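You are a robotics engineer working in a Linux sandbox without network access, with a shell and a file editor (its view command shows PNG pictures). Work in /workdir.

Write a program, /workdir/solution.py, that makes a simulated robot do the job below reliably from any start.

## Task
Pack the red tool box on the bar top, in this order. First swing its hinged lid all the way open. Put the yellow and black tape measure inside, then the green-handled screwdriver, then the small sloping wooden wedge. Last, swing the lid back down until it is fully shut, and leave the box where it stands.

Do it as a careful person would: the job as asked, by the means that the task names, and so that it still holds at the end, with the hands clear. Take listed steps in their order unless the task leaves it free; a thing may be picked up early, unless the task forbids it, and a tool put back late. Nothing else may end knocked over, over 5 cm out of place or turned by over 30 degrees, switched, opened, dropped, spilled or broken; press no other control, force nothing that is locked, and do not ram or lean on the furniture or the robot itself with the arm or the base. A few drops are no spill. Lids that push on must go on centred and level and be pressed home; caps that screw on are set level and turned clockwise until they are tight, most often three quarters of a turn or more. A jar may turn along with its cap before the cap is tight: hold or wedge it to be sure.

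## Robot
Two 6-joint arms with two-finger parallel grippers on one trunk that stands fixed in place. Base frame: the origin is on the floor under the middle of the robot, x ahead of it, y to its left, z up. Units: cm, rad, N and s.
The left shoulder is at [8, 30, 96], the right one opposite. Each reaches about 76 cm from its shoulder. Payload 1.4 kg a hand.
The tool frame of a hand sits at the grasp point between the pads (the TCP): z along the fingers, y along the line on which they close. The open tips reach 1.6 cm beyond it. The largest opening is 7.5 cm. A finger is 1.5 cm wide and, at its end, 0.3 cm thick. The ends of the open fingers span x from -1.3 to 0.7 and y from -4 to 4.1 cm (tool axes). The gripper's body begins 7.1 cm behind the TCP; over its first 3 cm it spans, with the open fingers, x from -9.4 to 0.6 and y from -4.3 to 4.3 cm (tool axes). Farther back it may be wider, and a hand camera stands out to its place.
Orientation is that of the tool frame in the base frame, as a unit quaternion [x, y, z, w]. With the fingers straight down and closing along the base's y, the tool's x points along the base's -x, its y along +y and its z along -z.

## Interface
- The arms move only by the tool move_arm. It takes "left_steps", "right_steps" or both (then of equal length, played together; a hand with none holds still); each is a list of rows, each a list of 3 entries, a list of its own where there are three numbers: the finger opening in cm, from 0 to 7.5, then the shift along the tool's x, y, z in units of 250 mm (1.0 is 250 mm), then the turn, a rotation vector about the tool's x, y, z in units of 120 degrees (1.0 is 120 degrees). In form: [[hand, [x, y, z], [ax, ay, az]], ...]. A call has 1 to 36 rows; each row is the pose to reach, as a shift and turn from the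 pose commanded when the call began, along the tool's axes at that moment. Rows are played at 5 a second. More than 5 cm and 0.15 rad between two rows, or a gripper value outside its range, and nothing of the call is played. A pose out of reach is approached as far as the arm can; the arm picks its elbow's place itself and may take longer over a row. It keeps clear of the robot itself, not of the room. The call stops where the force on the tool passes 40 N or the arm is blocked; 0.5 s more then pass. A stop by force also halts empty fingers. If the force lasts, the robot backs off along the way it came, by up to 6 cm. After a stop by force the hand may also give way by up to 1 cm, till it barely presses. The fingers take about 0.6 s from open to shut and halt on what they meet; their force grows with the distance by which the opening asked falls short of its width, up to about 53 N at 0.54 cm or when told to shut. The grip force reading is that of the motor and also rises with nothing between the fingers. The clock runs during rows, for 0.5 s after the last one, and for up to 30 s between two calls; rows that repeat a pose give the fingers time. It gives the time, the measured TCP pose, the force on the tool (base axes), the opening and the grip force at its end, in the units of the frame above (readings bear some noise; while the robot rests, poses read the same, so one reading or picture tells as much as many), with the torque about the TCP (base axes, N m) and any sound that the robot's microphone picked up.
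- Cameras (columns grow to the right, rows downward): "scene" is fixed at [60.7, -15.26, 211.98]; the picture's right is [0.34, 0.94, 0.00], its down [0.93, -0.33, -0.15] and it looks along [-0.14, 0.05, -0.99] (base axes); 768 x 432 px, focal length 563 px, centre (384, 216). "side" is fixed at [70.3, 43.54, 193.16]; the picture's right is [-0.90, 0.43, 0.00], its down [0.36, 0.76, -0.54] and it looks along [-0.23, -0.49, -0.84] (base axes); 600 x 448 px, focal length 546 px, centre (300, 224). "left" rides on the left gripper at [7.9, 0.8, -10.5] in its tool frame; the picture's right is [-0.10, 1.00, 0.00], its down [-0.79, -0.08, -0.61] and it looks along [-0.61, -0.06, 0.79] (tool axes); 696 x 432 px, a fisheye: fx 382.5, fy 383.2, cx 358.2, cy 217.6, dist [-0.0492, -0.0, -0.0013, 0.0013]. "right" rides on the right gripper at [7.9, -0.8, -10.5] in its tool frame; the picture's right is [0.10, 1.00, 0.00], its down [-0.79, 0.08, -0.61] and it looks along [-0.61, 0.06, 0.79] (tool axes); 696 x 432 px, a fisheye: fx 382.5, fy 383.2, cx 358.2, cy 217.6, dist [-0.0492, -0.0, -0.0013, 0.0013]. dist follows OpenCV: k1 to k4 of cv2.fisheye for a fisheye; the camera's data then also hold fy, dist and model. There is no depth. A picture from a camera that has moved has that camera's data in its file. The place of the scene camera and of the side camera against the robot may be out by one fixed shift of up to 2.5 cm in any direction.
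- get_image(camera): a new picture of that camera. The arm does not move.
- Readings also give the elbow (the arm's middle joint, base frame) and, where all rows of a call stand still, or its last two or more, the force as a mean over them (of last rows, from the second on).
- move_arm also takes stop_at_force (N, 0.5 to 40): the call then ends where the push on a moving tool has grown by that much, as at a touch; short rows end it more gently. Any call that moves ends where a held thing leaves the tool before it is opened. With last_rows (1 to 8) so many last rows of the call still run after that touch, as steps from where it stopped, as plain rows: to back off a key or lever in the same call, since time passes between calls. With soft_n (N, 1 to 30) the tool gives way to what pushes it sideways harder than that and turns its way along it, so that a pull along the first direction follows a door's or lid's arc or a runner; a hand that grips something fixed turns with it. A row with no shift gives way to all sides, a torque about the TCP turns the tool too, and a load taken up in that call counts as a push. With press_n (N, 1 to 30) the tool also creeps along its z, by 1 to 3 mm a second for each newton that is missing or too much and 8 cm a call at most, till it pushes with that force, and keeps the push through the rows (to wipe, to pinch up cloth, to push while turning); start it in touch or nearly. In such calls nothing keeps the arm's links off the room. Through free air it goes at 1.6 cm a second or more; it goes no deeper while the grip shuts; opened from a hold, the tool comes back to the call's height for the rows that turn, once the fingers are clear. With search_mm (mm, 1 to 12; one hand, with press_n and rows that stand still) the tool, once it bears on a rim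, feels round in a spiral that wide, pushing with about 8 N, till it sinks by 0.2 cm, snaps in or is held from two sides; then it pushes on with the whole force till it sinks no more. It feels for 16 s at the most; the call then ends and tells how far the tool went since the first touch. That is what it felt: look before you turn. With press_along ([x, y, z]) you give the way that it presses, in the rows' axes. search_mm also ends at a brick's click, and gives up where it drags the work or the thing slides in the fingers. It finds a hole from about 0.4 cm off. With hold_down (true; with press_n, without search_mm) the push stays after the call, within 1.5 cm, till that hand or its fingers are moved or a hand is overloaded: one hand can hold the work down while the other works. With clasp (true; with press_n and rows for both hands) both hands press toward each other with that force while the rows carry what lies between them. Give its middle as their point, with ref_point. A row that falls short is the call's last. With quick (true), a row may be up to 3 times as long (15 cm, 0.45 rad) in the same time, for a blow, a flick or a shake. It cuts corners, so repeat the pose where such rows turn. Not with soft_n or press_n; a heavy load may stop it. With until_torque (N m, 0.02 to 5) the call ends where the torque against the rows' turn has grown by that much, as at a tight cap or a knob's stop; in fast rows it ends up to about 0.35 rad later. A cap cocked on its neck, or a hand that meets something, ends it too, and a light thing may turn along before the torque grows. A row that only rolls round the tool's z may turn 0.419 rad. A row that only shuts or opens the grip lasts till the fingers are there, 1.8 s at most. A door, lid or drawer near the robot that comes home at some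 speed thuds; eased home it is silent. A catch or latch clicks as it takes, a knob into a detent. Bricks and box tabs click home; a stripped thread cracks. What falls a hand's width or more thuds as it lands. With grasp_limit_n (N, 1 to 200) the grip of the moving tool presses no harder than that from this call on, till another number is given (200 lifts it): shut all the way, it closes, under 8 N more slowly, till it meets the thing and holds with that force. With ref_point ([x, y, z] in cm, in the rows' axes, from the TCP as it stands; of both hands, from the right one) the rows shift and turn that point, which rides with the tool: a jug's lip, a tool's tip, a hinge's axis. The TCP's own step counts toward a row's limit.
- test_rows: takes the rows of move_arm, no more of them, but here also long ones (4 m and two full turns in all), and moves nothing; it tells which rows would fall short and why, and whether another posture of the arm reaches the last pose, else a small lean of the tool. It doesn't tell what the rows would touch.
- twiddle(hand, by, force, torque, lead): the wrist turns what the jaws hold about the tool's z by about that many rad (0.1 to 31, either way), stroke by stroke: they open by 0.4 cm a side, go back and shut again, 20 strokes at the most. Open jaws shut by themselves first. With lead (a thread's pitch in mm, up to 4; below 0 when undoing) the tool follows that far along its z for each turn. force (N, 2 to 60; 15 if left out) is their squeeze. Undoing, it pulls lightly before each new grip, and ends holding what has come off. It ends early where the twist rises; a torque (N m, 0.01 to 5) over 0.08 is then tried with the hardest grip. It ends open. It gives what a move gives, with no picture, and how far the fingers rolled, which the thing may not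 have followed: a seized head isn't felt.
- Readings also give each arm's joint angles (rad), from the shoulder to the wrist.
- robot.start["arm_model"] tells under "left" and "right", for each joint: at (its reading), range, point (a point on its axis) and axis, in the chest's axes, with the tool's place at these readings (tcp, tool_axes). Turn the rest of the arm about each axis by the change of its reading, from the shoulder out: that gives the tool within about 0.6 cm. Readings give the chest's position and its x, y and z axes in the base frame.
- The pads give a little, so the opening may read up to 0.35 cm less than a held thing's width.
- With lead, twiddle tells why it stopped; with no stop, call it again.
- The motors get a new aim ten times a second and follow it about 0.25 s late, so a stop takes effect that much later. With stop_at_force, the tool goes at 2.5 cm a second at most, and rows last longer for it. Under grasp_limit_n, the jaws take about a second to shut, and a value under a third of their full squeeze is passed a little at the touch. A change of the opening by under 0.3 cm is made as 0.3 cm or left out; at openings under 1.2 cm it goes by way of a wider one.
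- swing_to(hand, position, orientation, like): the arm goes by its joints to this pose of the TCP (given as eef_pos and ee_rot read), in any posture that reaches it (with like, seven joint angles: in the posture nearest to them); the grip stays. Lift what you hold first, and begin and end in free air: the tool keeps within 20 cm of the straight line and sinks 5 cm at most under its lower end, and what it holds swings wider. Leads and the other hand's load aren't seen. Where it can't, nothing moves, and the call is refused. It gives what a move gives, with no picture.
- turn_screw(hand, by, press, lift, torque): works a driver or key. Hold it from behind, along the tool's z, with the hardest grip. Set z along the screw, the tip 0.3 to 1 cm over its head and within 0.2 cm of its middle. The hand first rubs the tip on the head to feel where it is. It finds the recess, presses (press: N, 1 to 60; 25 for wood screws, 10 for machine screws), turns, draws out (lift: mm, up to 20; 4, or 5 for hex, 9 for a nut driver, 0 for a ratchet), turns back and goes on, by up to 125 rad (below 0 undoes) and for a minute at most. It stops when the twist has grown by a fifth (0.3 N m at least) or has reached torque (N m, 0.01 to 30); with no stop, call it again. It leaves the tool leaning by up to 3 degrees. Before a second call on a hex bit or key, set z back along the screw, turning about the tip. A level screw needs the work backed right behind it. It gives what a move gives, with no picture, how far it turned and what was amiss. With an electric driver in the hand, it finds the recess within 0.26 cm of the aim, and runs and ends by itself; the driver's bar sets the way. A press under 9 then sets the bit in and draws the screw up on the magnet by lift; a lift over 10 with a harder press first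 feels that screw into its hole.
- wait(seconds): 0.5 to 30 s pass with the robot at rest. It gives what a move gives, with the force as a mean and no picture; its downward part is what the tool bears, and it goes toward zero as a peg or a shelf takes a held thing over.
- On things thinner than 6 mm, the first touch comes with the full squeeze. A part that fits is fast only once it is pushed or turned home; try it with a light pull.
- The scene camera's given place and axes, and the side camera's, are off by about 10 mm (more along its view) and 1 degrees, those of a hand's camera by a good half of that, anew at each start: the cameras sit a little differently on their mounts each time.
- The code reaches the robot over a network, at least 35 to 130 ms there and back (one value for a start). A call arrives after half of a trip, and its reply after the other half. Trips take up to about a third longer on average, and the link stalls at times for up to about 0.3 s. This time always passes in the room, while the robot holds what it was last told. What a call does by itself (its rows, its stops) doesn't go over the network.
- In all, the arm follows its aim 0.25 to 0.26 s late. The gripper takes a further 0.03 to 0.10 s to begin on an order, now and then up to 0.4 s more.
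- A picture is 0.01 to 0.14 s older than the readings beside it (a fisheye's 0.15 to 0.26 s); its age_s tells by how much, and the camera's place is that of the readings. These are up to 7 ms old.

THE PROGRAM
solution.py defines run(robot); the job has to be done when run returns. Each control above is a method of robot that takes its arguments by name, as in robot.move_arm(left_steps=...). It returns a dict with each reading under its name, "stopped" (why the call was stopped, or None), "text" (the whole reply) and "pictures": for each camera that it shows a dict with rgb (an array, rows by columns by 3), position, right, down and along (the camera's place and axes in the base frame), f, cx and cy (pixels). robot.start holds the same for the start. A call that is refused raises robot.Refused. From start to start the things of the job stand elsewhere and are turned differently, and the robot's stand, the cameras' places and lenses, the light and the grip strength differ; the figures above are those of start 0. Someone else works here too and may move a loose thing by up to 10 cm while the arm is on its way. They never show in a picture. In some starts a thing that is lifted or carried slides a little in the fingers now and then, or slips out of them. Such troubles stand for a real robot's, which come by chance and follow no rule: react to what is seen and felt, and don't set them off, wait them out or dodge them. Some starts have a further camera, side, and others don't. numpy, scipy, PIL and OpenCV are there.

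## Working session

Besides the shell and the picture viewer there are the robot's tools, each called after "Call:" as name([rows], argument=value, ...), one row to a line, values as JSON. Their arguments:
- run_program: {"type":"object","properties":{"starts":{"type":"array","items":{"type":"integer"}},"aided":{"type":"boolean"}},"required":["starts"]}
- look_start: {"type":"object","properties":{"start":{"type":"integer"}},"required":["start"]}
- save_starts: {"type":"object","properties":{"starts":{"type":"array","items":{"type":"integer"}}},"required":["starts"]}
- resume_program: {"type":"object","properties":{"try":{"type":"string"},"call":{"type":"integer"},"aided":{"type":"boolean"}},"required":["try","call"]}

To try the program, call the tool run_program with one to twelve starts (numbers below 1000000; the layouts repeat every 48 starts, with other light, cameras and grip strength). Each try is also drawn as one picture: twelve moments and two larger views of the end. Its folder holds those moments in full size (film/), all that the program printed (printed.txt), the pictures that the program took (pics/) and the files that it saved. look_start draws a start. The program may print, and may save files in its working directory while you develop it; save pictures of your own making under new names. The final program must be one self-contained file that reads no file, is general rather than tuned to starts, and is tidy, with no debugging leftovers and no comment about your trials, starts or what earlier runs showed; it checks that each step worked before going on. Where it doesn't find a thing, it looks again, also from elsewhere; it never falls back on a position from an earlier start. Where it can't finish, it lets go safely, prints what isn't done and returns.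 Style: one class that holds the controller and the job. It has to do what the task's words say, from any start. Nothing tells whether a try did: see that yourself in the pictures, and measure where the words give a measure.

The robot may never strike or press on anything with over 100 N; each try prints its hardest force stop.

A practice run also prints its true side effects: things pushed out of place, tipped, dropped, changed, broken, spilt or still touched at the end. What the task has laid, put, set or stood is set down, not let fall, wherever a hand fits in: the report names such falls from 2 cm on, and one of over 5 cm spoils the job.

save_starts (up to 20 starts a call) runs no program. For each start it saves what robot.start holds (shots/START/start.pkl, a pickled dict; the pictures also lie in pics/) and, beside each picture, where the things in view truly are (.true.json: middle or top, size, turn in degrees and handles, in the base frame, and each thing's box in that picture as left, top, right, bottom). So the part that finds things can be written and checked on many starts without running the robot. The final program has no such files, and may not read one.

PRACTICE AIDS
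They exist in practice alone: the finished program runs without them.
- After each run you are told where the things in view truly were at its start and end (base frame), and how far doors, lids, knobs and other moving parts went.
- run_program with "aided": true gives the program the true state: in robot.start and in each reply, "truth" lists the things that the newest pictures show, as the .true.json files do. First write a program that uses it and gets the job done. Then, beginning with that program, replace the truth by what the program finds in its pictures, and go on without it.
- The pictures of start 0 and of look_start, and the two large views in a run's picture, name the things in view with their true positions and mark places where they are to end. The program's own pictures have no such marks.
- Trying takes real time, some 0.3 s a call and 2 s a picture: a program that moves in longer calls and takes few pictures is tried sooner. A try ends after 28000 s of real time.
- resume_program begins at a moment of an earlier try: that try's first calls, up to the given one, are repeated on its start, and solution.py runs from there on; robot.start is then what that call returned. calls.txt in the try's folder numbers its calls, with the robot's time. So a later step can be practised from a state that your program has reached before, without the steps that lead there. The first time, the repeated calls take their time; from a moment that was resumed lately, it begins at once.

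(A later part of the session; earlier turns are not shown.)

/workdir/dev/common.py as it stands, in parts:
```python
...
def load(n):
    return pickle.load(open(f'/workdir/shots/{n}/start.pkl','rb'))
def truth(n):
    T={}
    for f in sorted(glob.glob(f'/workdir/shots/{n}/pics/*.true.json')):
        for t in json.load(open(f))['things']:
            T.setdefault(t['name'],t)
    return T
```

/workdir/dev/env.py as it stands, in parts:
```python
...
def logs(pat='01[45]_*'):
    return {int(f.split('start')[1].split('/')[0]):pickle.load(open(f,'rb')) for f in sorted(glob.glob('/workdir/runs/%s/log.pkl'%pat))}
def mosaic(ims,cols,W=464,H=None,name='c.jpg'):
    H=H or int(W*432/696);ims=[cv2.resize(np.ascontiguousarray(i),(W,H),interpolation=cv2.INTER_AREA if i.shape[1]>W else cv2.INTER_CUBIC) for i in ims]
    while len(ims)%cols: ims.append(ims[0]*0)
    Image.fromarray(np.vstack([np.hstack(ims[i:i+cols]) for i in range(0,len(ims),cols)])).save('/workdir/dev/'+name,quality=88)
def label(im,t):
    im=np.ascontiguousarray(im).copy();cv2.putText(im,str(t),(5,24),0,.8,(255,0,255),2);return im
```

```bash
cd /workdir/dev; cat env.py common.py vis0.py fitbox.py tips.py
```

```text
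import pickle,glob,sys,time,os
from PIL import Image
for f in ('a_head','b_model'): exec(open('/workdir/src/%s.py'%f).read())
np.set_printoptions(precision=2,suppress=True,linewidth=190)
def logs(pat='01[45]_*'):
    return {int(f.split('start')[1].split('/')[0]):pickle.load(open(f,'rb')) for f in sorted(glob.glob('/workdir/runs/%s/log.pkl'%pat))}
def mosaic(ims,cols,W=464,H=None,name='c.jpg'):
    H=H or int(W*432/696);ims=[cv2.resize(np.ascontiguousarray(i),(W,H),interpolation=cv2.INTER_AREA if i.shape[1]>W else cv2.INTER_CUBIC) for i in ims]
    while len(ims)%cols: ims.append(ims[0]*0)
    Image.fromarray(np.vstack([np.hstack(ims[i:i+cols]) for i in range(0,len(ims),cols)])).save('/workdir/dev/'+name,quality=88)
def label(im,t):
    im=np.ascontiguousarray(im).copy();cv2.putText(im,str(t),(5,24),0,.8,(255,0,255),2);return im
import pickle, json, glob, numpy as np, os
def load(n):
    return pickle.load(open(f'/workdir/shots/{n}/start.pkl','rb'))
def truth(n):
    T={}
    for f in sorted(glob.glob(f'/workdir/shots/{n}/pics/*.true.json')):
        for t in json.load(open(f))['things']:
            T.setdefault(t['name'],t)
    return T
import numpy as np, cv2, pickle, glob, json
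from scipy.spatial import ConvexHull
from scipy.optimize import least_squares
from lib0 import *
from common import *
def campose(p): 
    R=np.array([p['right'],p['down'],p['along']],float).T
    U,_,V=np.linalg.svd(R);return pose(p['position'],U@V)
def rays(p,uv):
    uv=np.asarray(uv,float).reshape(-1,2)
    x=(uv[:,0]+.5-p['cx'])/p['f'];y=(uv[:,1]+.5-p['cy'])/p.get('fy',p['f'])
    if p.get('model')=='fisheye':
        r=np.maximum(np.hypot(x,y),1e-9);t=r.copy();k=p['dist']
        for _ in range(8): t=r/(1+k[0]*t**2+k[1]*t**4+k[2]*t**6+k[3]*t**8)
        return np.c_[x/r*np.sin(t),y/r*np.sin(t),np.cos(t)]
    d=np.c_[x,y,np.ones(len(x))];return d/np.linalg.norm(d,axis=1)[:,None]
def proj(p,X):
    X=np.asarray(X,float).reshape(-1,3)
    if p.get('model')=='fisheye':
        r=np.maximum(np.hypot(X[:,0],X[:,1]),1e-9);t=np.minimum(np.arctan2(r,X[:,2]),1.7);k=p['dist']
        s=t*(1+k[0]*t**2+k[1]*t**4+k[2]*t**6+k[3]*t**8)/r
    else: s=1/np.maximum(X[:,2],1e-3)
    return np.c_[X[:,0]*s*p['f']+p['cx']-.5,X[:,1]*s*p.get('fy',p['f'])+p['cy']-.5]
def app(T,X): return np.asarray(X,float)@T[:3,:3].T+T[:3,3]
def toolpose(r,h): return pose(r[h+'_eef_pos'],Rot.from_quat(r[h+'_ee_rot']).as_matrix())
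def vec2T(v): return pose(v[:3],Rot.from_rotvec(v[3:6]).as_matrix())
def T2vec(T): return np.r_[T[:3,3],Rot.from_matrix(T[:3,:3]).as_rotvec()]
class Solid:
    def __init__(s,pts):
        H=ConvexHull(pts,qhull_options='QJ Pp');s.v=np.asarray(pts,float);s.eq=H.equations
        E=[(i,j,*np.delete(H.simplices[i],k)) for i,nb in enumerate(H.neighbors) for k,j in enumerate(nb) if i<j]
        s.E=np.array(E);s.mid=s.v[H.vertices].mean(0)
    def planes(s,c):
        f=s.eq[:,:3]@c+s.eq[:,3]>0
        E=s.E[f[s.E[:,0]]!=f[s.E[:,1]]]
        A=s.v[E[:,2]]-c;B=s.v[E[:,3]]-c
        m=np.cross(A,B);m/=np.linalg.norm(m,axis=1)[:,None]+1e-12
        return m*-np.sign(m@(s.mid-c))[:,None],E[:,2:]
    def dist(s,T,d,nrm=None):
        "T camera in solid frame"
        m,_=s.planes(T[:3,3])
        if not len(m): return np.zeros(len(d))
        m=m@T[:3,:3];D=d@m.T
        if nrm is not None: D=np.where(nrm@m.T>0.5,D,-1)
        return D.max(1)
def ring(a,b,r,z,n=5):
    t=np.linspace(0,np.pi/2,n);q=np.c_[a-r+r*np.cos(t),b-r+r*np.sin(t)]
    q=np.vstack([q*[i,j] for i in(1,-1) for j in (1,-1)]);return np.c_[q,np.full(len(q),z)]
def outline(p,mask,bad=None,n=250):
    "boundary rays + outward normals"
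    m=cv2.GaussianBlur(mask.astype('f4'),(0,0),2.0)
    cs,_=cv2.findContours(mask.astype('u1'),cv2.RETR_EXTERNAL,cv2.CHAIN_APPROX_NONE)
    if not cs: return np.zeros((0,3)),np.zeros((0,3)),np.zeros((0,2))
    c=np.vstack([k[:,0] for k in cs]);H,W=mask.shape
    k=(c[:,0]>2)&(c[:,0]<W-3)&(c[:,1]>2)&(c[:,1]<H-3)
    if bad is not None:k&=~bad[c[:,1],c[:,0]]
    c=c[k];c=c[::max(1,len(c)//n)]
    g=-np.c_[m[c[:,1],c[:,0]+1]-m[c[:,1],c[:,0]-1],m[c[:,1]+1,c[:,0]]-m[c[:,1]-1,c[:,0]]]
    g/=np.linalg.norm(g,axis=1)[:,None]+1e-9
    uv=c+0.45*g
    d=rays(p,uv);t=rays(p,uv+np.c_[-g[:,1],g[:,0]])-d;nr=np.cross(t,d);nr/=np.linalg.norm(nr,axis=1)[:,None]+1e-12
    nr*=np.sign(np.sum(nr*(rays(p,uv+g)-d),1))[:,None]
    return d,nr,uv
def draw(im,p,solid,T,col):
    m,E=solid.planes(T[:3,3]);inv=np.linalg.inv(T)
    for a,b in E:
        X=app(inv,np.linspace(solid.v[a],solid.v[b],12))
        k=im.shape[1]/p['rgb'].shape[1]
        cv2.polylines(im,[(((proj(p,X)+.5)*k-.5)*16).astype('i4')],False,col,1,cv2.LINE_AA,4)
def redmask(rgb):
    f=cv2.GaussianBlur(rgb.astype('f4'),(0,0),0.8);r,g,b=f[...,0],f[...,1],f[...,2]
    return (r>1.55*g+8)&(r>1.3*b+5)&(g<b+0.3*(r-b))
def redness(rgb):
    f=cv2.GaussianBlur(rgb.astype('f4'),(0,0),0.8);r,g,b=f[...,0],f[...,1],f[...,2]
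    return (r-g-1.5*np.maximum(g-b,0)-0.5*np.maximum(b-g-15,0))/(r+g+40)
def redmask(rgb): return redness(rgb)>0.12
def outline(p,mask,bad=None,n=250):
    "boundary rays + outward normals, moved to the strongest colour edge"
    m=cv2.GaussianBlur(mask.astype('f4'),(0,0),2.0)
    cs,_=cv2.findContours(mask.astype('u1'),cv2.RETR_EXTERNAL,cv2.CHAIN_APPROX_NONE)
    if not cs: return np.zeros((0,3)),np.zeros((0,3)),np.zeros((0,2))
    c=np.vstack([k[:,0] for k in cs]);H,W=mask.shape
    k=(c[:,0]>4)&(c[:,0]<W-5)&(c[:,1]>4)&(c[:,1]<H-5)
    if bad is not None:k&=~bad[c[:,1],c[:,0]]
    c=c[k];c=c[::max(1,len(c)//n)]
    if not len(c): return np.zeros((0,3)),np.zeros((0,3)),np.zeros((0,2))
    g=-np.c_[m[c[:,1],c[:,0]+1]-m[c[:,1],c[:,0]-1],m[c[:,1]+1,c[:,0]]-m[c[:,1]-1,c[:,0]]]
    g/=np.linalg.norm(g,axis=1)[:,None]+1e-9
    s=np.arange(-3,3.6,.5);P=(c[:,None]+g[:,None]*s[None,:,None]).astype('f4')
    f=cv2.GaussianBlur(p['rgb'].astype('f4'),(0,0),0.7)
    pr=cv2.remap(f,P[...,0],P[...,1],cv2.INTER_LINEAR)
    G=np.linalg.norm(pr[:,2:]-pr[:,:-2],axis=2);G=np.maximum(G-.6*G.max(1)[:,None],0)+1e-9
    uv=c+g*((G@s[1:-1])/G.sum(1))[:,None]
    d=rays(p,uv);t=rays(p,uv+np.c_[-g[:,1],g[:,0]])-d;nr=np.cross(t,d);nr/=np.linalg.norm(nr,axis=1)[:,None]+1e-12
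    nr*=np.sign(np.sum(nr*(rays(p,uv+g)-d),1))[:,None]
    return d,nr,uv
from vis0 import *
from PIL import Image
def lidpts(s):
    a,b,rc,w0,w1,eh,ev,tp=s
    P=[ring(a,b,rc,w0)]
    for t in np.linspace(0,np.pi/2,5):
        i=tp+eh*(1-np.cos(t));P.append(ring(a-i,b-i,max(rc-i*.6,.2),w1-ev+ev*np.sin(t)))
    return np.vstack(P)
def bodypts(s):
    a,b,rc,ta,tb=s
    return np.vstack([ring(a,b,rc,12.3),ring(a-ta,b-tb,rc,.5),ring(a-ta-.4,b-tb-.4,rc-.4,0)])
def fingermask(run,h):
    f=[g for g in sorted(glob.glob(run+'/p*_%s.pkl'%h))][1]
    p=pickle.load(open(f,'rb'))['pictures'][h]
    m=(p['rgb'].max(2)<90)&(cv2.dilate((np.load('fd_%s.npy'%h)>.85).astype('u1'),np.ones((45,45)))>0)
    m[395:]=1
    return cv2.dilate(m.astype('u1'),np.ones((11,11)))>0
def views():
  V=[]
  for run in sorted(glob.glob('/workdir/runs/010_*')):
    n=int(run.split('start')[1]);b=truth(n)['tool box'];B=pose([*b['centre'][:2],89.5],Rz(np.radians(30)))
    FM={h:fingermask(run,h) for h in SG}
    for f in sorted(glob.glob(run+'/p*.pkl')):
        r=pickle.load(open(f,'rb'));h=f.split('_')[-1][:-4];p=r['pictures'][h]
        if r[h+'_gripper_width']<7: continue
        p['_dead']=dead=rays(p,np.mgrid[:696,:432].T.reshape(-1,2))[:,2].reshape(432,696)<np.cos(1.03)
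        bad=FM[h]|dead
        red=redmask(p['rgb'])
        k,lab,st,_=cv2.connectedComponentsWithStats(red.astype('u1'))
        red=np.isin(lab,[i for i in range(1,k) if st[i,4]>600])
        if red.sum()<12000: continue
        d,nr,uv=outline(p,red,bad,200)
        dark=(cv2.GaussianBlur(p['rgb'].max(2),(0,0),.8)<95)&~red
        dark=cv2.morphologyEx(dark.astype('u1'),cv2.MORPH_OPEN,np.ones((5,5)))
        k,lab=cv2.connectedComponents(dark);near=cv2.dilate(red.astype('u1'),np.ones((9,9)))>0
        dark=np.isin(lab,np.unique(lab[near&(dark>0)]))&(dark>0)
        d2,nr2,uv2=outline(p,dark|red,bad|near,150)
        V.append(dict(f=f,n=n,h=h,p=p,B=B,C=campose(p),tool=toolpose(r,h),q=r[h+'_joint angles'],o=(d,nr,uv),o2=(d2,nr2,uv2),dv=np.zeros(6)))
  return V
def res(v,L,Bd,dv):
    T=np.linalg.inv(v['B'])@v['C']@vec2T(dv)
    return np.r_[L.dist(T,*v['o'][:2]),Bd.dist(T,*v['o2'][:2])]*382
def rob(r,s): return np.sign(r)*s*np.sqrt(np.log1p((r/s)**2))
def fitview(v,L,Bd,scales):
    for s in scales:
        v['dv']=least_squares(lambda x:np.r_[rob(res(v,L,Bd,x),s)*.3/s,x/[1,1,1,.08,.08,.08]],v['dv'],x_scale=[1,1,1,.03,.03,.03],max_nfev=15,diff_step=None).x
if __name__=='__main__':
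    V=views();print(len(V))
    ls=np.array([20,10.4,1.8,12.4,17.8,1.5,1.5,.3]);bs=np.array([20,10.4,1.8,.8,.8])
    L,Bd=Solid(lidpts(ls)),Solid(bodypts(bs))
    for v in V: fitview(v,L,Bd,(20,6,2))
    for it in range(10):
        # joint Gauss-Newton, views eliminated
        x0=np.r_[ls,bs];free=[1,2,3,4,5,6,7,8,9,10,11,12];eps=.02
        mods=[]
        for j in free:
            x=x0.copy();x[j]+=eps;mods.append((Solid(lidpts(x[:8])),Solid(bodypts(x[8:]))))
        Hs=np.eye(len(free))*1.;g=np.zeros(len(free))
        for v in V:
            r=res(v,L,Bd,v['dv']);w=1/(1+(r/1.5)**2)
            Js=np.array([(res(v,*m,v['dv'])-r)/eps for m in mods]).T
            Jv=np.array([(res(v,L,Bd,v['dv']+np.eye(6)[j]*1e-4)-r)/1e-4 for j in range(6)]).T
            w*=(np.abs(Js).max(1)<100)
            A=Jv.T@(Jv*w[:,None])+np.diag(1/np.array([1,1,1,.08,.08,.08])**2);Bm=Js.T@(Jv*w[:,None])
            Hs+=Js.T@(Js*w[:,None])-Bm@np.linalg.solve(A,Bm.T);g+=Js.T@(w*r)-Bm@np.linalg.solve(A,Jv.T@(w*r))
        x0[free]-=np.clip(np.linalg.solve(Hs,g),-.5,.5);ls,bs=x0[:8],x0[8:]
        L,Bd=Solid(lidpts(ls)),Solid(bodypts(bs))
        for v in V: fitview(v,L,Bd,(2,))
        print(ls,bs,np.median(np.concatenate([np.abs(res(v,L,Bd,v['dv'])) for v in V])))
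    pickle.dump((V,ls,bs),open('boxfit.pkl','wb'))
    for v in V:
        E=np.linalg.inv(v['tool'])@v['C']@vec2T(v['dv'])@np.linalg.inv(np.linalg.inv(v['tool'])@v['C'])
        e=T2vec(E);r=np.abs(res(v,L,Bd,v['dv']))
        if len(v['o2'][0])>80: print(v['n'],v['h'][0],'tool-frame err',e[:3].round(1),np.degrees(e[3:]).round(1),'world',(v['tool'][:3,:3]@e[:3]).round(1),(v['tool'][:3,:3]@np.degrees(e[3:])).round(1),'in %.2f'%(r<2).mean())
    ims=[]
    for v in V[2::len(V)//9][:9]:
        im=v['p']['rgb'].copy();T=np.linalg.inv(v['B'])@v['C']@vec2T(v['dv'])
        draw(im,v['p'],L,T,(0,255,255));draw(im,v['p'],Bd,T,(0,255,0));ims.append(im)
    Image.fromarray(np.vstack([np.hstack(ims[i:i+3]) for i in (0,3,6)])).save('c.jpg',quality=88)
from vis0 import *
def tips(p,guess,need=60):
    g=cv2.GaussianBlur(p['rgb'].astype('f4').mean(2),(0,0),.7);out=[]
    for (u,v),side in zip(guess,(1,-1)):
        u,v=int(u),int(v);W=g[v-45:v+60,u-45:u+45]
        lo=np.percentile(W[-15:],10);hi=np.percentile(W[:60],60)
        th=(lo+hi)/2
        big=cv2.resize(W,None,fx=4,fy=4,interpolation=cv2.INTER_LINEAR)<th
        k,lab,st,_=cv2.connectedComponentsWithStats(big.astype('u1'))
        cnt=np.bincount(lab[-1],minlength=k);cnt[0]=0;i=cnt.argmax();m=lab==i;top=st[i,1]
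        if hi-lo<need or top<4 or top>330 or m[top+30:top+80].sum(1).max()>130 or m[top+30:top+80].sum(1).min()<15: out.append([np.nan]*2);continue
        rows=np.arange(top+24,top+64);e=np.array([np.flatnonzero(m[r])[-1]+1 if side>0 else np.flatnonzero(m[r])[0] for r in rows])
        out.append([u-45+e.mean()/4-.5,v-45+top/4-.5])
    return np.array(out)
G={'left':[(257,187),(460,168)],'right':[(252,168),(458,187)]}
if __name__=='__main__':
  for h in SG:
    A=[]
    for n in range(48):
        s=load(n);A.append(tips(s['pictures'][h],G[h]))
    for run in sorted(glob.glob('/workdir/runs/010_*')):
        f=sorted(glob.glob(run+'/p*_%s.pkl'%h))[1];A.append(tips(pickle.load(open(f,'rb'))['pictures'][h],G[h]));print(A[-1].ravel())
    A=np.array(A);m=np.nanmean(A,0);print(h,np.isfinite(A[:,:,0]).sum(0),m.ravel(),np.nanstd(A,0).ravel())
    M=np.mean([np.linalg.inv(toolpose(load(n),h))@campose(load(n)['pictures'][h]) for n in range(48)],0);p=s['pictures'][h]
    print('nominal',proj(p,app(np.linalg.inv(M),[[0.7,-3.75,1.6],[0.7,3.75,1.6],[0,-3.75,1.6],[0,3.75,1.6],[-.5,-3.75,1.6],[-.5,3.75,1.6]])).ravel())
    d=rays(p,m)@M[:3,:3].T
    print([M[:3,3]+d[i]*(y-M[1,3])/d[i,1] for i,y in enumerate((-3.75,3.75))])
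    print(np.round(M,4))
```

```bash
cd /workdir/dev; cat geo.py; cat e3.py; cat calib2.py; cat ../shots/0/*scene*.true.json 2>/dev/null | head -100; ls ../shots/0 ../shots/0/*
```

```text
import numpy as np
from types import SimpleNamespace as Record
from scipy.spatial.transform import Rotation
np.set_printoptions(precision=2,suppress=True,linewidth=170)
SIDE={'left':-1,'right':1}
LOW=np.array([-2.583,-1.536,0.035,-1.536,0.035,-2.059]);HIGH=np.array([3.019,2.059,3.054,1.536,3.107,2.059])
TABLE=89.5
def turn(axis,angle):
    angle=np.asarray(angle,float);T=np.zeros(angle.shape+(4,4));i,j=(axis+1)%3,(axis+2)%3
    T[...,axis,axis]=T[...,3,3]=1;T[...,i,i]=T[...,j,j]=np.cos(angle);T[...,j,i]=np.sin(angle);T[...,i,j]=-np.sin(angle)
    return T
def shift(*p):
    p=np.asarray(p[0],float) if len(p)==1 else np.stack(np.broadcast_arrays(*p),-1)
    T=np.tile(np.eye(4),p.shape[:-1]+(1,1));T[...,:3,3]=p;return T
def apply(T,P): return np.asarray(P,float)@np.swapaxes(T[...,:3,:3],-1,-2)+(T[...,None,:3,3] if T.ndim>2 else T[:3,3])
inv=np.linalg.inv;rad=np.radians
def aim(heading,tilt,roll=0): return turn(2,rad(heading))@turn(1,np.pi-rad(tilt))@turn(2,rad(roll))
def grid(*a): return [g.ravel() for g in np.meshgrid(*a,indexing='ij')]
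def links(h,q):
    s=SIDE[h];q=np.asarray(q,float)
    up=shift(6,-30*s,96)@turn(2,s*q[...,0])@shift(2,0,0)@turn(1,q[...,1])
    fore=up@shift(0,0,26.4)@turn(1,q[...,2]-np.pi/2)
    wrist=fore@shift(24.5,0,6)@turn(1,q[...,3])
    tool=wrist@shift(7.4,0,0)@turn(2,s*(np.pi/2-q[...,4]))@turn(0,s*q[...,5])@(shift(16.63,0,-4.4)@turn(1,np.pi/2))
    return up,fore,wrist,tool
def joints(h,T):
    s=SIDE[h];W=T[...,:3,3]-16.63*T[...,:3,2]-4.4*T[...,:3,0]-[6,-30*s,96]
    yaw=np.arctan2(W[...,1],W[...,0]);M=turn(2,-yaw)@T@turn(1,-np.pi/2)
    swing=np.arcsin(np.clip(M[...,1,0],-1,1));pitch=np.arctan2(-M[...,2,0],M[...,0,0])
    N=turn(2,-swing)@turn(1,-pitch)@M
    out=np.hypot(W[...,0],W[...,1])-2-7.4*np.cos(pitch);up=W[...,2]+7.4*np.sin(pitch)
    a,b=26.4,np.hypot(24.5,6);c=(out**2+up**2-a*a-b*b)/(2*a*b)
    bend=np.arccos(np.where(abs(c)<1,c,np.nan))
    q1=np.arctan2(out,up)-np.arctan2(b*np.sin(bend),a+b*np.cos(bend));q2=bend+np.arctan2(6,24.5)
    return np.stack([s*yaw,q1,q2,pitch-q1-q2+np.pi/2,np.pi/2-s*swing,s*np.arctan2(N[...,2,1],N[...,1,1])],-1)
LOWR=LOW+[.05,.05,.45,.05,.15,.05];HIGHR=HIGH-[.05,.05,.05,.05,.15,.05]
def slack(q): return np.nan_to_num(np.minimum(q-LOWR,HIGHR-q).min(-1),nan=-1)
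def balls(h,g):
    up=[[0,0,z,4] for z in (8,14,20,26.4)]
    fore=[[x,0,6,3.3] for x in (4,9,14,19,24.5)]
    link=[[3,0,3,3.2],[7.4,0,6.3,4]]
    tool=[[-4.4,0,z,3.2] for z in (-11,-14,-17,-19)]+[[8.8,-.9*SIDE[h],-11.7,1.7]]+[[x,0,-12,.7] for x in (0,2,4,6)]
    tool+=[[x,y,-8.3,1.5] for x in (-.7,-3.2,-5.6,-8.1) for y in (-3.3,0,3.3)]
    tips=[]
    for s in (1,-1):
        tool+=[[x,s*(g/2+t),z,r] for x,z,t,r in ((-.5,-4,.6,1.1),(-2.2,-3,.5,1),(-.6,-6,.9,1.2),(-3.5,-5,.8,1.2),(-6,-6,.9,1.1),(-8.4,-6.6,.9,1))]
        tips+=[[x,s*(g/2+t),z,r] for x,z,t,r in ((.35,1.25,.15,.35),(-.4,1.25,.15,.35),(-.2,-.3,.2,.8),(-.5,-2,.4,1))]
    return [np.array(a,float) for a in (up,fore,link,tool,tips)]
def boxdist(P,T,half):
    d=abs((P-T[:3,3].astype('f4'))@T[:3,:3].astype('f4'))-np.float32(half)
    m=np.maximum(np.maximum(d[...,0],d[...,1]),d[...,2]);d=np.maximum(d,0)
    return np.sqrt(np.einsum('...i,...i',d,d))+np.minimum(m,0)
def lidframe(B,a): return B@shift(0,-10.6,12.4)@turn(0,rad(a))@shift(0,10.6,-12.4)
def obstacles(B,a):
    L=lidframe(B,a)
    return [(B@shift(0,10.2,6.2),[20.1,.7,6.2]),(B@shift(0,-10,6.2),[20.1,.5,6.2]),(B@shift(19.6,0,6.2),[.5,10.4,6.2]),(B@shift(-19.6,0,6.2),[.5,10.4,6.2]),
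            (L@shift(0,.2,15.1),[20.1,10.7,2.8]),(L@shift(0,0,19.5),[7.5,1.5,1.8])]
def clearance(h,q,g,obs,held=None):
    F=links(h,q);S=balls(h,g);F=F+(F[3],)
    P=np.concatenate([apply(f,s[:,:3]) for f,s in zip(F,S)],-2).astype('f4');r=np.concatenate([s[:,3] for s in S]);n=len(S[4])
    fl=P[...,2]-TABLE-r
    if held is not None:
        P=np.concatenate([P,apply(F[3],held[:,:3]).astype('f4')],-2);r=np.r_[r,held[:,3]]
    d=np.min([boxdist(P,*o) for o in obs],0)-r
    return np.minimum(d.min(-1),fl[...,1:-n].min(-1)),fl[...,-n:].min(-1)
def pts(*a): return np.c_[tuple(grid(*a))]
TH={'tape':Record(b=np.c_[pts([-2.2,2.2],[-2,2],[1.5,2.9]),np.full(8,1.5)],c=np.array([0,0,2.2]),half=[4.3,3.7,2.2],grip=[0,0,2.2],w=7,tips=1.4,yaw=(0,),eps=(0,),open=7.5),
    'screw':Record(b=np.array([[x,0,1.3,1.3] for x in (-9.7,-7,-4.5,-2)]+[[x,0,1.3,.4] for x in (1,3,5,7,9,10.7)]),c=np.array([-2,0,1.3]),half=[11,1.3,1.3],grip=[-4.5,0,1.3],w=2.6,tips=.3,yaw=(0,-12,12,-24,24),eps=(0,-12,12),open=5.5),
    'wedge':Record(b=np.array([[x,y,z,.5] for x,z in ((-5,.5),(0,.5),(5,.5),(5,4.4),(0,2.1)) for y in (-1.3,1.3)]),c=np.array([1,0,2]),half=[5.5,1.8,2.5],grip=[2.3,0,2],w=3.6,tips=1.0,yaw=(0,-10,10,-20,20),eps=(0,-10,10),open=6.5)}
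def grasps(h,k,O,obs):
    t=TH[k];dy,ep,ph,fl=grid(t.yaw,t.eps,np.arange(-50,51,5),(0,180))
    def mk(dy,ep):
        R=turn(2,rad(dy))@turn(0,rad(ep))@aim(0,ph,fl)
        T=shift(t.grip)@R;low=apply(T,pts([-.8,.7],[-t.open/2,t.open/2],[1.6]))[...,2].min(-1)
        return T@shift(0,0,(low-t.tips)/-T[:,2,2])
    G=mk(dy,ep);G0=mk(dy*0,ep*(k=='screw'));q=joints(h,O@G);sl=slack(q);i=np.flatnonzero(sl>0)
    out=[]
    if len(i):
        c=clearance(h,q[i],t.open,obs)[0]
        for j,cj in zip(i,c):
            if cj>1.0: out.append(Record(G=G[j],G0=G0[j],q=q[j],c=cj,sl=sl[j],dy=dy[j],ep=ep[j],ph=ph[j],fl=fl[j]))
    return out
def places(h,k,G,B,obs,gap=.4,maxdrop=4.5):
    t=TH[k];held=np.c_[apply(inv(G),t.b[:,:3]),t.b[:,3]]
    yw,pi_,ro=grid(np.arange(0,360,15),np.arange(-40,41,10) if k!='screw' else np.arange(-20,21,5),(0,-12,12,-24,24))
    R=turn(2,rad(yw))@turn(0,rad(ro))@turn(1,rad(pi_))@shift(-t.c)
    low=(apply(R,t.b[:,:3])[...,2]-t.b[:,3]).min(-1);R=shift(0,0,.4+gap-low)@R;drop=gap-low-t.c[2]
    u,v=grid(np.arange(-15,12,2.),np.arange(-6,7,2.))
    T=(B@shift(u,v,0))[:,None]@(R@G)[None];T=T.reshape(-1,4,4);drop=np.tile(drop,len(u))
    q=joints(h,T);i=np.flatnonzero(slack(q)>0)
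    if not len(i): return None
    c,f=clearance(h,q[i],min(7.5,t.w+2),obs,held);ok=(c>1.2)&(f>.5)
    if not ok.any(): return None
    i=i[ok];c=c[ok];j=np.argmin(drop[i]-.3*np.minimum(c,3))
    return Record(drop=drop[i[j]],c=c[j],n=len(i),T=T[i[j]])
if __name__=='__main__':
    from common import *
    import time,sys
    for n in range(int(sys.argv[1]),48,2):
        T=truth(n);B=shift(*T['tool box']['centre'][:2],TABLE)@turn(2,rad(30));obs=obstacles(B,105);line='%2d box %2d %3d'%(n,*B[:2,3]);t0=time.time()
        for k,nm,hs in (('tape','tape measure',['left']),('screw','cross head screwdriver',['right']),('wedge','pine wedge',['left','right'])):
            O=shift(*T[nm]['centre'][:2],TABLE)@turn(2,rad(T[nm]['yaw']))
            for h in hs:
                gs=grasps(h,k,O,obs);seen={}
                for g in sorted(gs,key=lambda g:abs(g.dy)+abs(g.ep)):
                    if g.ph%10==0 or len(gs)<8: seen.setdefault((g.ph,g.fl),g)
                P=[(g,places(h,k,g.G0,B,obs)) for g in seen.values()];P=[(p.drop-.3*min(p.c,3),p.drop,p.c,g.ph,g.dy,g.ep) for g,p in P if p]
                line+=' | %s %s %3d '%(k[0],h[0],len(gs))+('d%.1f c%.1f %3d %3d %3d'%min(P)[1:] if P else '         -           ')
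        print(line,'%.0fs'%(time.time()-t0),flush=True)
def run(robot):
    x=X(robot);B=x.boxframe();x.up()
    for h in SG: x.sync(h,pose([36,-32*SG[h],118],ori(0,45)))
    print(x.last['text'])
    R=ori(-55,88,90)
    low=np.sign(-R[2,1])
    def at(p,R): return pose((B@[*p,1])[:3]-R@[0,low*3.75,1.6],R)
    def cage(a,u,gap=0.,r=16.):
        # tool z along u, x toward the hinge, y = -normal or +normal
        L=B@pose([0,-10.6,12.4],Rx(np.radians(a)))
        Rt=np.array([[0,-1,0],[0,0,-1],[1,0,0.]]).T
        return L@pose([u,r,3.75-gap],Rt)
    x.jmove('right',cage(10,-28,.6),tag='rpre');x.pic('right')
    x.jmove('left',at([0,16,12.2],R),tag='pre')
    x.move('left',at([0,12.5,12.2],R),tag='near')
    x.move('left',at([0,10.5,12.2],R),step=.4,tag='touch')
    x.move('left',at([0,10.3,22],R),step=1,hold=2,tag='lift');x.lid();x.pic('right');x.pic('left')
    a=x.truth['tool box lid']['now']
    b=np.zeros(6)
    b+=x.go('right',cage(a,-24,.8),b,tag='r1');x.pic('right')
    b+=x.go('right',cage(a,-18,.8),b,tag='r2',step=1.5);x.pic('right');x.lid()
    b=np.zeros(6);b[3]=-0.1
    x.go('right',cage(a+3,-18),b,tag='r3',step=1.5);x.lid()
    x.move('left',at([0,10.6,16],R),step=1,tag='ldown');x.lid()
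    x.move('left',at([0,17,16],R),tag='lback');x.lid()
    x.jmove('left',pose([36,32,118],ori(0,45)),tag='home')
    a0=a+3
    for a in (20,35,50,65,80,95,105):
        b+=0.7*x.go('right',[cage(t,-18) for t in np.linspace(a0,a,5)[1:]],b,tag='arc%d'%a);a0=a;x.lid()
        if a in (35,65,105):x.pic('right');x.pic('side')
    x.go('right',cage(105,-18,-.5),b*0,tag='free');x.lid()
    x.go('right',cage(105,-27,-.5),b*0,tag='out');x.lid();x.pic('right');x.pic('side')
    x.jmove('left',pose([45,8,120],ori(-30,45)),tag='look');x.pic('left');x.pic('side');x.pic('right')
    x.jmove('left',pose([36,32,118],ori(0,45)),tag='home')
    b*=0
    x.go('right',cage(105,-18,-.5),b,tag='in');x.lid()
    a0=105
    for a in (90,75,60,45,30,15,8,4):
        b+=0.7*x.go('right',[cage(t,-18) for t in np.linspace(a0,a,5)[1:]],b,tag='arc%d'%a);a0=a;x.lid()
    x.pic('right')
    b+=0.7*x.go('right',cage(3,-20),b,tag='w1',step=.7);x.lid()
    x.go('right',cage(2,-23),b,tag='w2',step=.7);x.lid()
    x.go('right',cage(2,-28),b*0,tag='w3');x.lid();x.pic('right');print(x.last['text'])
from fitbox import *
import tips as TP
V,ls,bs=pickle.load(open('boxfit.pkl','rb'))
L,Bd=Solid(lidpts(ls)),Solid(bodypts(bs))
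V=[v for v in V if len(v['o2'][0])>60 and (np.abs(res(v,L,Bd,v['dv']))<2).mean()>.45]
for v in V:
    r=res(v,L,Bd,v['dv']);w=1/(1+(r/1.5)**2)
    J=np.array([(res(v,L,Bd,v['dv']+np.eye(6)[j]*1e-4)-r)/1e-4 for j in range(6)]).T
    w*=(np.abs(J).max(1)<3000)
    H=J.T@(J*w[:,None])/20   # correlated errors
    C=np.linalg.inv(H+np.eye(6)*1e-6)+np.diag([.05,.05,.05,.002,.002,.002])**2
    v['S']=np.linalg.cholesky(np.linalg.inv(C)).T;v['Ct']=v['C']@vec2T(v['dv']);v['M']=np.linalg.inv(v['tool'])@v['C']
    v['q6']=np.array(v['q'])[[0,1,3,4,5,6]]
groups={}
for v in V: groups.setdefault((v['n'],v['h']),[]).append(v)
def gtorque(h,q):
    # gravity torque shape of each joint: numerical gradient of the height of mass points
    def U(q):
        T,P=fk(h,q);c=T[:3,3]-T[:3,2]*11-T[:3,0]*3.5
        return (1.4*(P[0][2]+P[1][2])/2+1.0*(P[1][2]+P[2][2])/2+.45*P[2][2]+.4*P[3][2]+.9*c[2])*.098
    return np.array([(U(q+e*1e-4)-U(q-e*1e-4))/2e-4 for e in np.eye(6)])
for v in V: v['g']=gtorque(v['h'],v['q6'])
keys=list(groups)
import sys
def model(x,mode):
    out=[];E=[]
    for k in [key]:
        a=x
        for v in groups[k]:
            T=fk(v['h'],v['q6']+a[:6])[0]
            if 'p' in mode: T[:3,3]=v['tool'][:3,3]+(T[:3,3]-v['tool'][:3,3])*(1+a[18])
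            if 'b' in mode: T[:3,3]+=a[12:15]
            if 'r' in mode:
                S=pose([8,-30*SG[v['h']],96],np.eye(3));T=S@vec2T(np.r_[0,0,0,a[15:18]])@np.linalg.inv(S)@T
            e=T2vec(np.linalg.inv(v['Ct'])@T@v['M']@vec2T(a[6:12]));E.append(e);out.append(v['S']@e)
        out.append(a/np.r_[[.03]*5,.08,[.4]*3,[.012]*3,[1.5]*3,[.02]*3,2])
    return np.concatenate(out),np.array(E)
for mode in ('b','p','br'):
  for key in keys:
    s=least_squares(lambda x:model(x,mode)[0],np.zeros(19),loss='soft_l1')
    r,E=model(s.x,mode);a=s.x
    print(mode,key,'cost %.0f'%s.cost,'med|e|',np.median(np.abs(E),0)[:3],np.degrees(np.median(np.abs(E),0)[3:]),'|',np.degrees(a[:6]).round(1),a[6:9].round(1),np.degrees(a[9:12]).round(1),a[12:15].round(1),np.degrees(a[15:18]).round(1),a[18].round(2))
../shots/0/start.pkl

../shots/0:
pics
start.pkl

../shots/0/pics:
000_left.json
000_left.png
000_left.true.json
000_right.json
000_right.png
000_right.true.json
000_scene.json
000_scene.png
000_scene.true.json
000_side.json
000_side.png
000_side.true.json
```

View /workdir/start0/pics/000_scene.png

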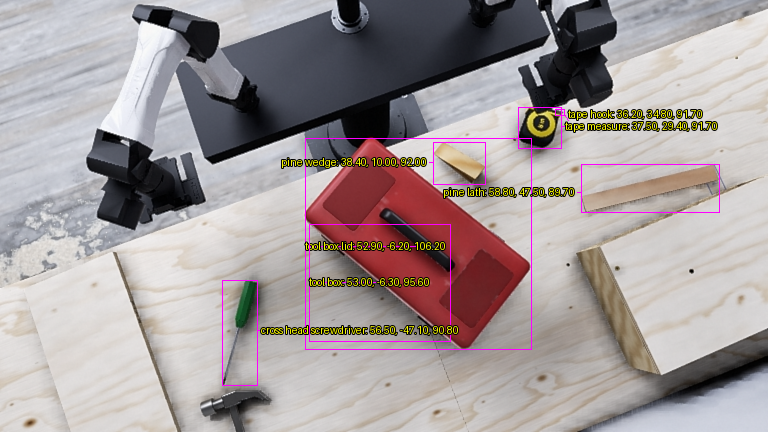

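```bash
cd /workdir/dev; cat > l3.py <<'E'
from env import *
from common import *
for n in range(48):
    T=truth(n);b=np.array(T['tool box']['centre'][:2])
    s='%2d box %5.1f %5.1f %3.0f'%(n,*b,T['tool box'].get('yaw',0))
    for k in ('tape measure','cross head screwdriver','pine wedge'):
        s+=' | %5.1f %5.1f %4.0f'%(*T[k]['centre'][:2],T[k]['yaw'])
    print(s,'side' in load(n)['pictures'])
L=logs();print([(e['tag'],e['cam']) for e in L[51]])
print(json.dumps(truth(0))[:3000])
ims=[label(e['p']['rgb'],e['tag']+' '+e['cam']) for e in L[57]]
mosaic(ims,5,380)
E
python l3.py
```

```text
 0 box  53.0  -6.3 -150 |  37.5  29.4  143 |  56.5 -47.1  -34 |  38.4  10.0   30 True
 1 box  63.0   1.8 -150 |  58.8  28.7 -101 |  55.5 -27.8  -24 |  48.4  18.0   30 True
 2 box  53.0  -3.1 -150 |  56.5  26.1  -69 |  42.3 -38.0 -161 |  38.4  13.2   30 True
 3 box  68.0 -10.9 -150 |  55.5  28.8  142 |  73.2 -41.3   -3 |  53.4   5.4   30 True
 4 box  63.0   0.9 -150 |  43.9  28.7   49 |  49.1 -37.3  -18 |  48.4  17.1   30 True
 5 box  63.0  -0.2 -150 |  53.3  43.0  -18 |  55.3 -39.8  -24 |  48.4  16.1   30 True
 6 box  58.0   1.5 -150 |  61.8  30.3   25 |  52.5 -30.2   31 |  43.4  17.8   30 True
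 7 box  58.0  -1.1 -150 |  57.5  36.1 -130 |  52.0 -49.2  -24 |  43.4  15.2   30 True
 8 box  58.0  -2.3 -150 |  41.3  27.0  111 |  61.2 -43.5  -40 |  43.4  13.9   30 True
 9 box  63.0  -6.4 -150 |  43.8  26.2   93 |  44.3 -47.9  -91 |  48.4   9.9   30 True
10 box  58.0  10.8 -150 |  46.6  51.2  144 |  48.9 -25.7  146 |  43.4  27.1   30 True
11 box  58.0  -7.9 -150 |  50.5  31.8   75 |  49.8 -39.2  127 |  43.4   8.3   30 True
12 box  58.0  -7.9 -150 |  45.1  28.2   73 |  57.5 -49.4  -60 |  43.4   8.4   30 True
13 box  63.0   4.1 -150 |  45.1  43.3   38 |  57.3 -31.0  105 |  48.4  20.4   30 True
14 box  68.0  -9.9 -150 |  52.0  28.7 -176 |  54.6 -44.6  164 |  53.4   6.4   30 True
15 box  68.0  -4.8 -150 |  63.7  34.3 -108 |  73.5 -38.4   11 |  53.4  11.5   30 True
16 box  58.0   7.3 -150 |  47.4  40.8 -162 |  48.1 -25.5 -130 |  43.4  23.6   30 True
17 box  64.6   2.0 -150 |  49.8  32.5   38 |  50.8 -31.6 -108 |  50.0  18.3   30 True
18 box  53.0   2.5 -150 |  54.0  32.5   53 |  45.2 -33.2 -126 |  38.4  18.8   30 True
19 box  58.0   0.4 -150 |  48.6  43.4  152 |  51.2 -44.9  -44 |  43.4  16.7   30 True
20 box  58.0  -8.1 -150 |  40.0  30.4   46 |  54.1 -38.6    3 |  43.4   8.2   30 True
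21 box  58.0   7.0 -150 |  49.0  37.9  -15 |  42.4 -23.9  134 |  43.4  23.3   30 True
22 box  63.0  -2.0 -150 |  55.5  35.3  -94 |  50.6 -36.9  -84 |  48.4  14.3   30 True
23 box  58.0  13.3 -150 |  53.9  47.6  -40 |  56.7 -23.0   42 |  43.4  29.6   30 True
24 box  58.0   7.4 -150 |  39.7  46.7 -107 |  44.8 -37.6  -56 |  43.4  23.7   30 True
25 box  68.0  -9.3 -150 |  55.0  26.4  -85 |  55.2 -41.0  -27 |  53.4   7.0   30 True
26 box  68.0  -8.2 -150 |  51.2  31.4 -107 |  75.7 -38.2  -33 |  53.4   8.1   30 True
27 box  63.0  -3.9 -150 |  66.6  30.2 -105 |  60.0 -34.3   44 |  48.4  12.3   30 True
28 box  63.0  -2.2 -150 |  55.2  37.5   -8 |  42.8 -40.2  -95 |  48.4  14.1   30 True
29 box  63.0  -2.2 -150 |  63.5  34.7  121 |  45.2 -44.2 -103 |  48.4  14.1   30 True
30 box  58.0   5.7 -150 |  53.3  33.1  -57 |  51.4 -30.5  -90 |  43.4  22.0   30 True
31 box  53.0  -4.4 -150 |  57.5  25.5   26 |  47.8 -40.9   47 |  38.4  11.9   30 True
32 box  58.0  14.1 -150 |  46.2  48.4   56 |  70.5 -17.9  -10 |  43.4  30.4   30 True
33 box  53.0   2.6 -150 |  46.0  41.2 -163 |  45.0 -28.7  -76 |  38.4  18.8   30 True
34 box  63.0  -1.1 -150 |  53.7  26.4 -132 |  60.5 -39.6  -44 |  48.4  15.2   30 True
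35 box  58.0   7.0 -150 |  45.9  45.7  131 |  49.1 -26.9  126 |  43.4  23.3   30 True
36 box  58.0  10.4 -150 |  53.1  38.4   22 |  50.8 -33.8    7 |  43.4  26.7   30 True
37 box  59.6   2.0 -150 |  59.4  38.3    5 |  62.8 -39.0  -37 |  45.0  18.3   30 True
38 box  68.0 -11.6 -150 |  54.5  22.7 -151 |  57.9 -41.3  -34 |  53.4   4.6   30 True
39 box  63.0  14.2 -150 |  57.3  46.8 -120 |  55.4 -13.6   18 |  48.4  30.5   30 True
40 box  63.0  17.8 -150 |  47.9  55.9  169 |  68.0 -15.4   -8 |  48.4  34.1   30 True
41 box  63.0  15.2 -150 |  49.4  43.8  -53 |  50.4 -29.9 -134 |  48.4  31.5   30 True
42 box  63.0  19.5 -150 |  59.8  59.6  -69 |  47.0 -13.8   61 |  48.4  35.8   30 True
43 box  58.0   5.1 -150 |  50.0  36.6 -137 |  51.3 -30.2  -65 |  43.4  21.4   30 True
44 box  58.0   8.9 -150 |  58.3  43.3 -173 |  62.7 -33.9  -56 |  43.4  25.2   30 True
45 box  68.0  -3.6 -150 |  58.7  29.5  109 |  60.3 -42.1 -124 |  53.4  12.7   30 True
46 box  68.0  -9.8 -150 |  56.5  28.5  101 |  56.3 -39.4 -175 |  53.4   6.5   30 True
47 box  53.0   5.0 -150 |  51.7  34.9   23 |  49.8 -39.2 -115 |  38.4  21.3   30 True
[('park', 'left'), ('park', 'right'), ('fixed', 'scene'), ('fixed', 'side'), ('box', 'left'), ('box', 'left'), ('box', 'left'), ('box', 'left'), ('box', 'left'), ('box', 'left'), ('box', 'right'), ('box', 'right'), ('box', 'right'), ('box', 'right'), ('box', 'right'), ('box', 'right'), ('inspect tape measure', 'left'), ('close tape measure', 'left'), ('inspect pine wedge', 'left'), ('close pine wedge', 'left'), ('inspect cross head screwdriver', 'right'), ('close cross head screwdriver', 'right'), ('close cross head screwdriver', 'right')]
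{"tool box lid": {"name": "tool box lid", "centre": [52.9, -6.2, 106.2], "handles": [[47.6, 3.0, 102.5]], "moves": "turns", "axis": [0.87, 0.5, 0.0], "pivot": [58.3, -15.5, 101.9], "now": -0.0, "shut_open": [0.0, 105.0], "box": [-46, 275, 230, 501]}, "tape measure": {"name": "tape measure", "centre": [37.5, 29.4, 91.7], "size": [8.2, 7.2, 4.4], "yaw": 143.0, "tilt": 0, "foot_top_z": [89.5, 93.9], "box": [292, 117, 432, 248]}, "tool box": {"name": "tool box", "centre": [53.0, -6.3, 95.6], "size": [40.0, 20.8, 12.3], "yaw": -150.0, "tilt": 0, "foot_top_z": [89.5, 101.8], "box": [-48, 182, 182, 419]}, "cross head screwdriver": {"name": "cross head screwdriver", "centre": [56.5, -47.1, 90.8], "size": [22.0, 2.6, 2.6], "yaw": -34.0, "tilt": 0, "foot_top_z": [89.5, 92.0]}, "pine wedge": {"name": "pine wedge", "centre": [38.4, 10.0, 92.0], "size": [11.0, 3.6, 5.0], "yaw": 30.0, "tilt": 0, "foot_top_z": [89.5, 94.5], "box": [92, 158, 200, 298]}, "tape measure lock": {"name": "tape measure lock", "centre": [33.1, 31.2, 91.7], "handles": [[33.0, 31.3, 91.7]], "moves": "slides", "axis": [0.6, 0.8, 0.0], "now": 0.0, "shut_open": [0.0, 1.3], "box": [365, 108, 390, 135]}, "tape hook": {"name": "tape hook", "centre": [36.2, 34.8, 91.7], "handles": [[36.4, 35.0, 91.7]], "moves": "slides", "axis": [-0.8, 0.6, 0.0], "now": -0.0, "shut_open": [0.0, 60.0], "box": [421, 141, 450, 169]}, "cooler door lock": {"name": "cooler door lock", "centre": [30.1, -52.0, 85.1], "handles": [[29.5, -52.0, 85.1]], "moves": "turns", "axis": [1.0, 0.0, 0.0], "pivot": [30.5, -52.0, 85.1], "now": 0.0, "shut_open": [90.0, 0.0]}, "dishwasher start button": {"name": "dishwasher start button", "centre": [30.0, 38.0, 81.9], "handles": [[29.9, 38.0, 81.9]], "moves": "slides", "axis": [1.0, 0.0, 0.0], "now": -0.0, "shut_open":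 [0.0, 0.2], "box": [432, 23, 455, 32]}, "cancel button": {"name": "cancel button", "centre": [30.0, 47.5, 81.5], "handles": [[29.9, 47.5, 81.5]], "moves": "slides", "axis": [1.0, 0.0, 0.0], "now": -0.0, "shut_open": [0.0, 0.2], "box": [530, 19, 555, 31]}, "rinse program button": {"name": "rinse program button", "centre": [30.0, 52.5, 81.5], "handles": [[29.9, 52.5, 81.5]], "moves": "slides", "axis": [1.0, 0.0, 0.0], "now": -0.0, "shut_open": [0.0, 0.2], "box": [574, 22, 595, 33]}, "rapid program button": {"name": "rapid program button", "centre": [30.0, 54.8, 81.5], "handles": [[29.9, 54.8, 81.5]], "moves": "slides", "axis": [1.0, 0.0, 0.0], "now": -0.0, "shut_open": [0.0, 0.2], "box": [593, 23, 613, 35]}, "glass program button": {"name": "glass program button", "centre": [30.0, 57.2, 81.5], "handles": [[29.9, 57.2, 81.5]], "moves": "slides", "axis": [1.0, 0.0, 0.0], "now": -0.0, "shut_open": [0.0, 0.2], "box": [610, 26, 629, 37]}, "pine lath": {"name": "pine lath", "centre": [58.8, 47.5, 89.7], "size": [30.5, 3.6, 0.5], "yaw": -97.0, "tilt": 0, "foot_top_z": [89.5, 90.0], "box": [409, 272, 633, 323]}, "eco program button": {"name": "eco program button", "centre": [30.0,
```

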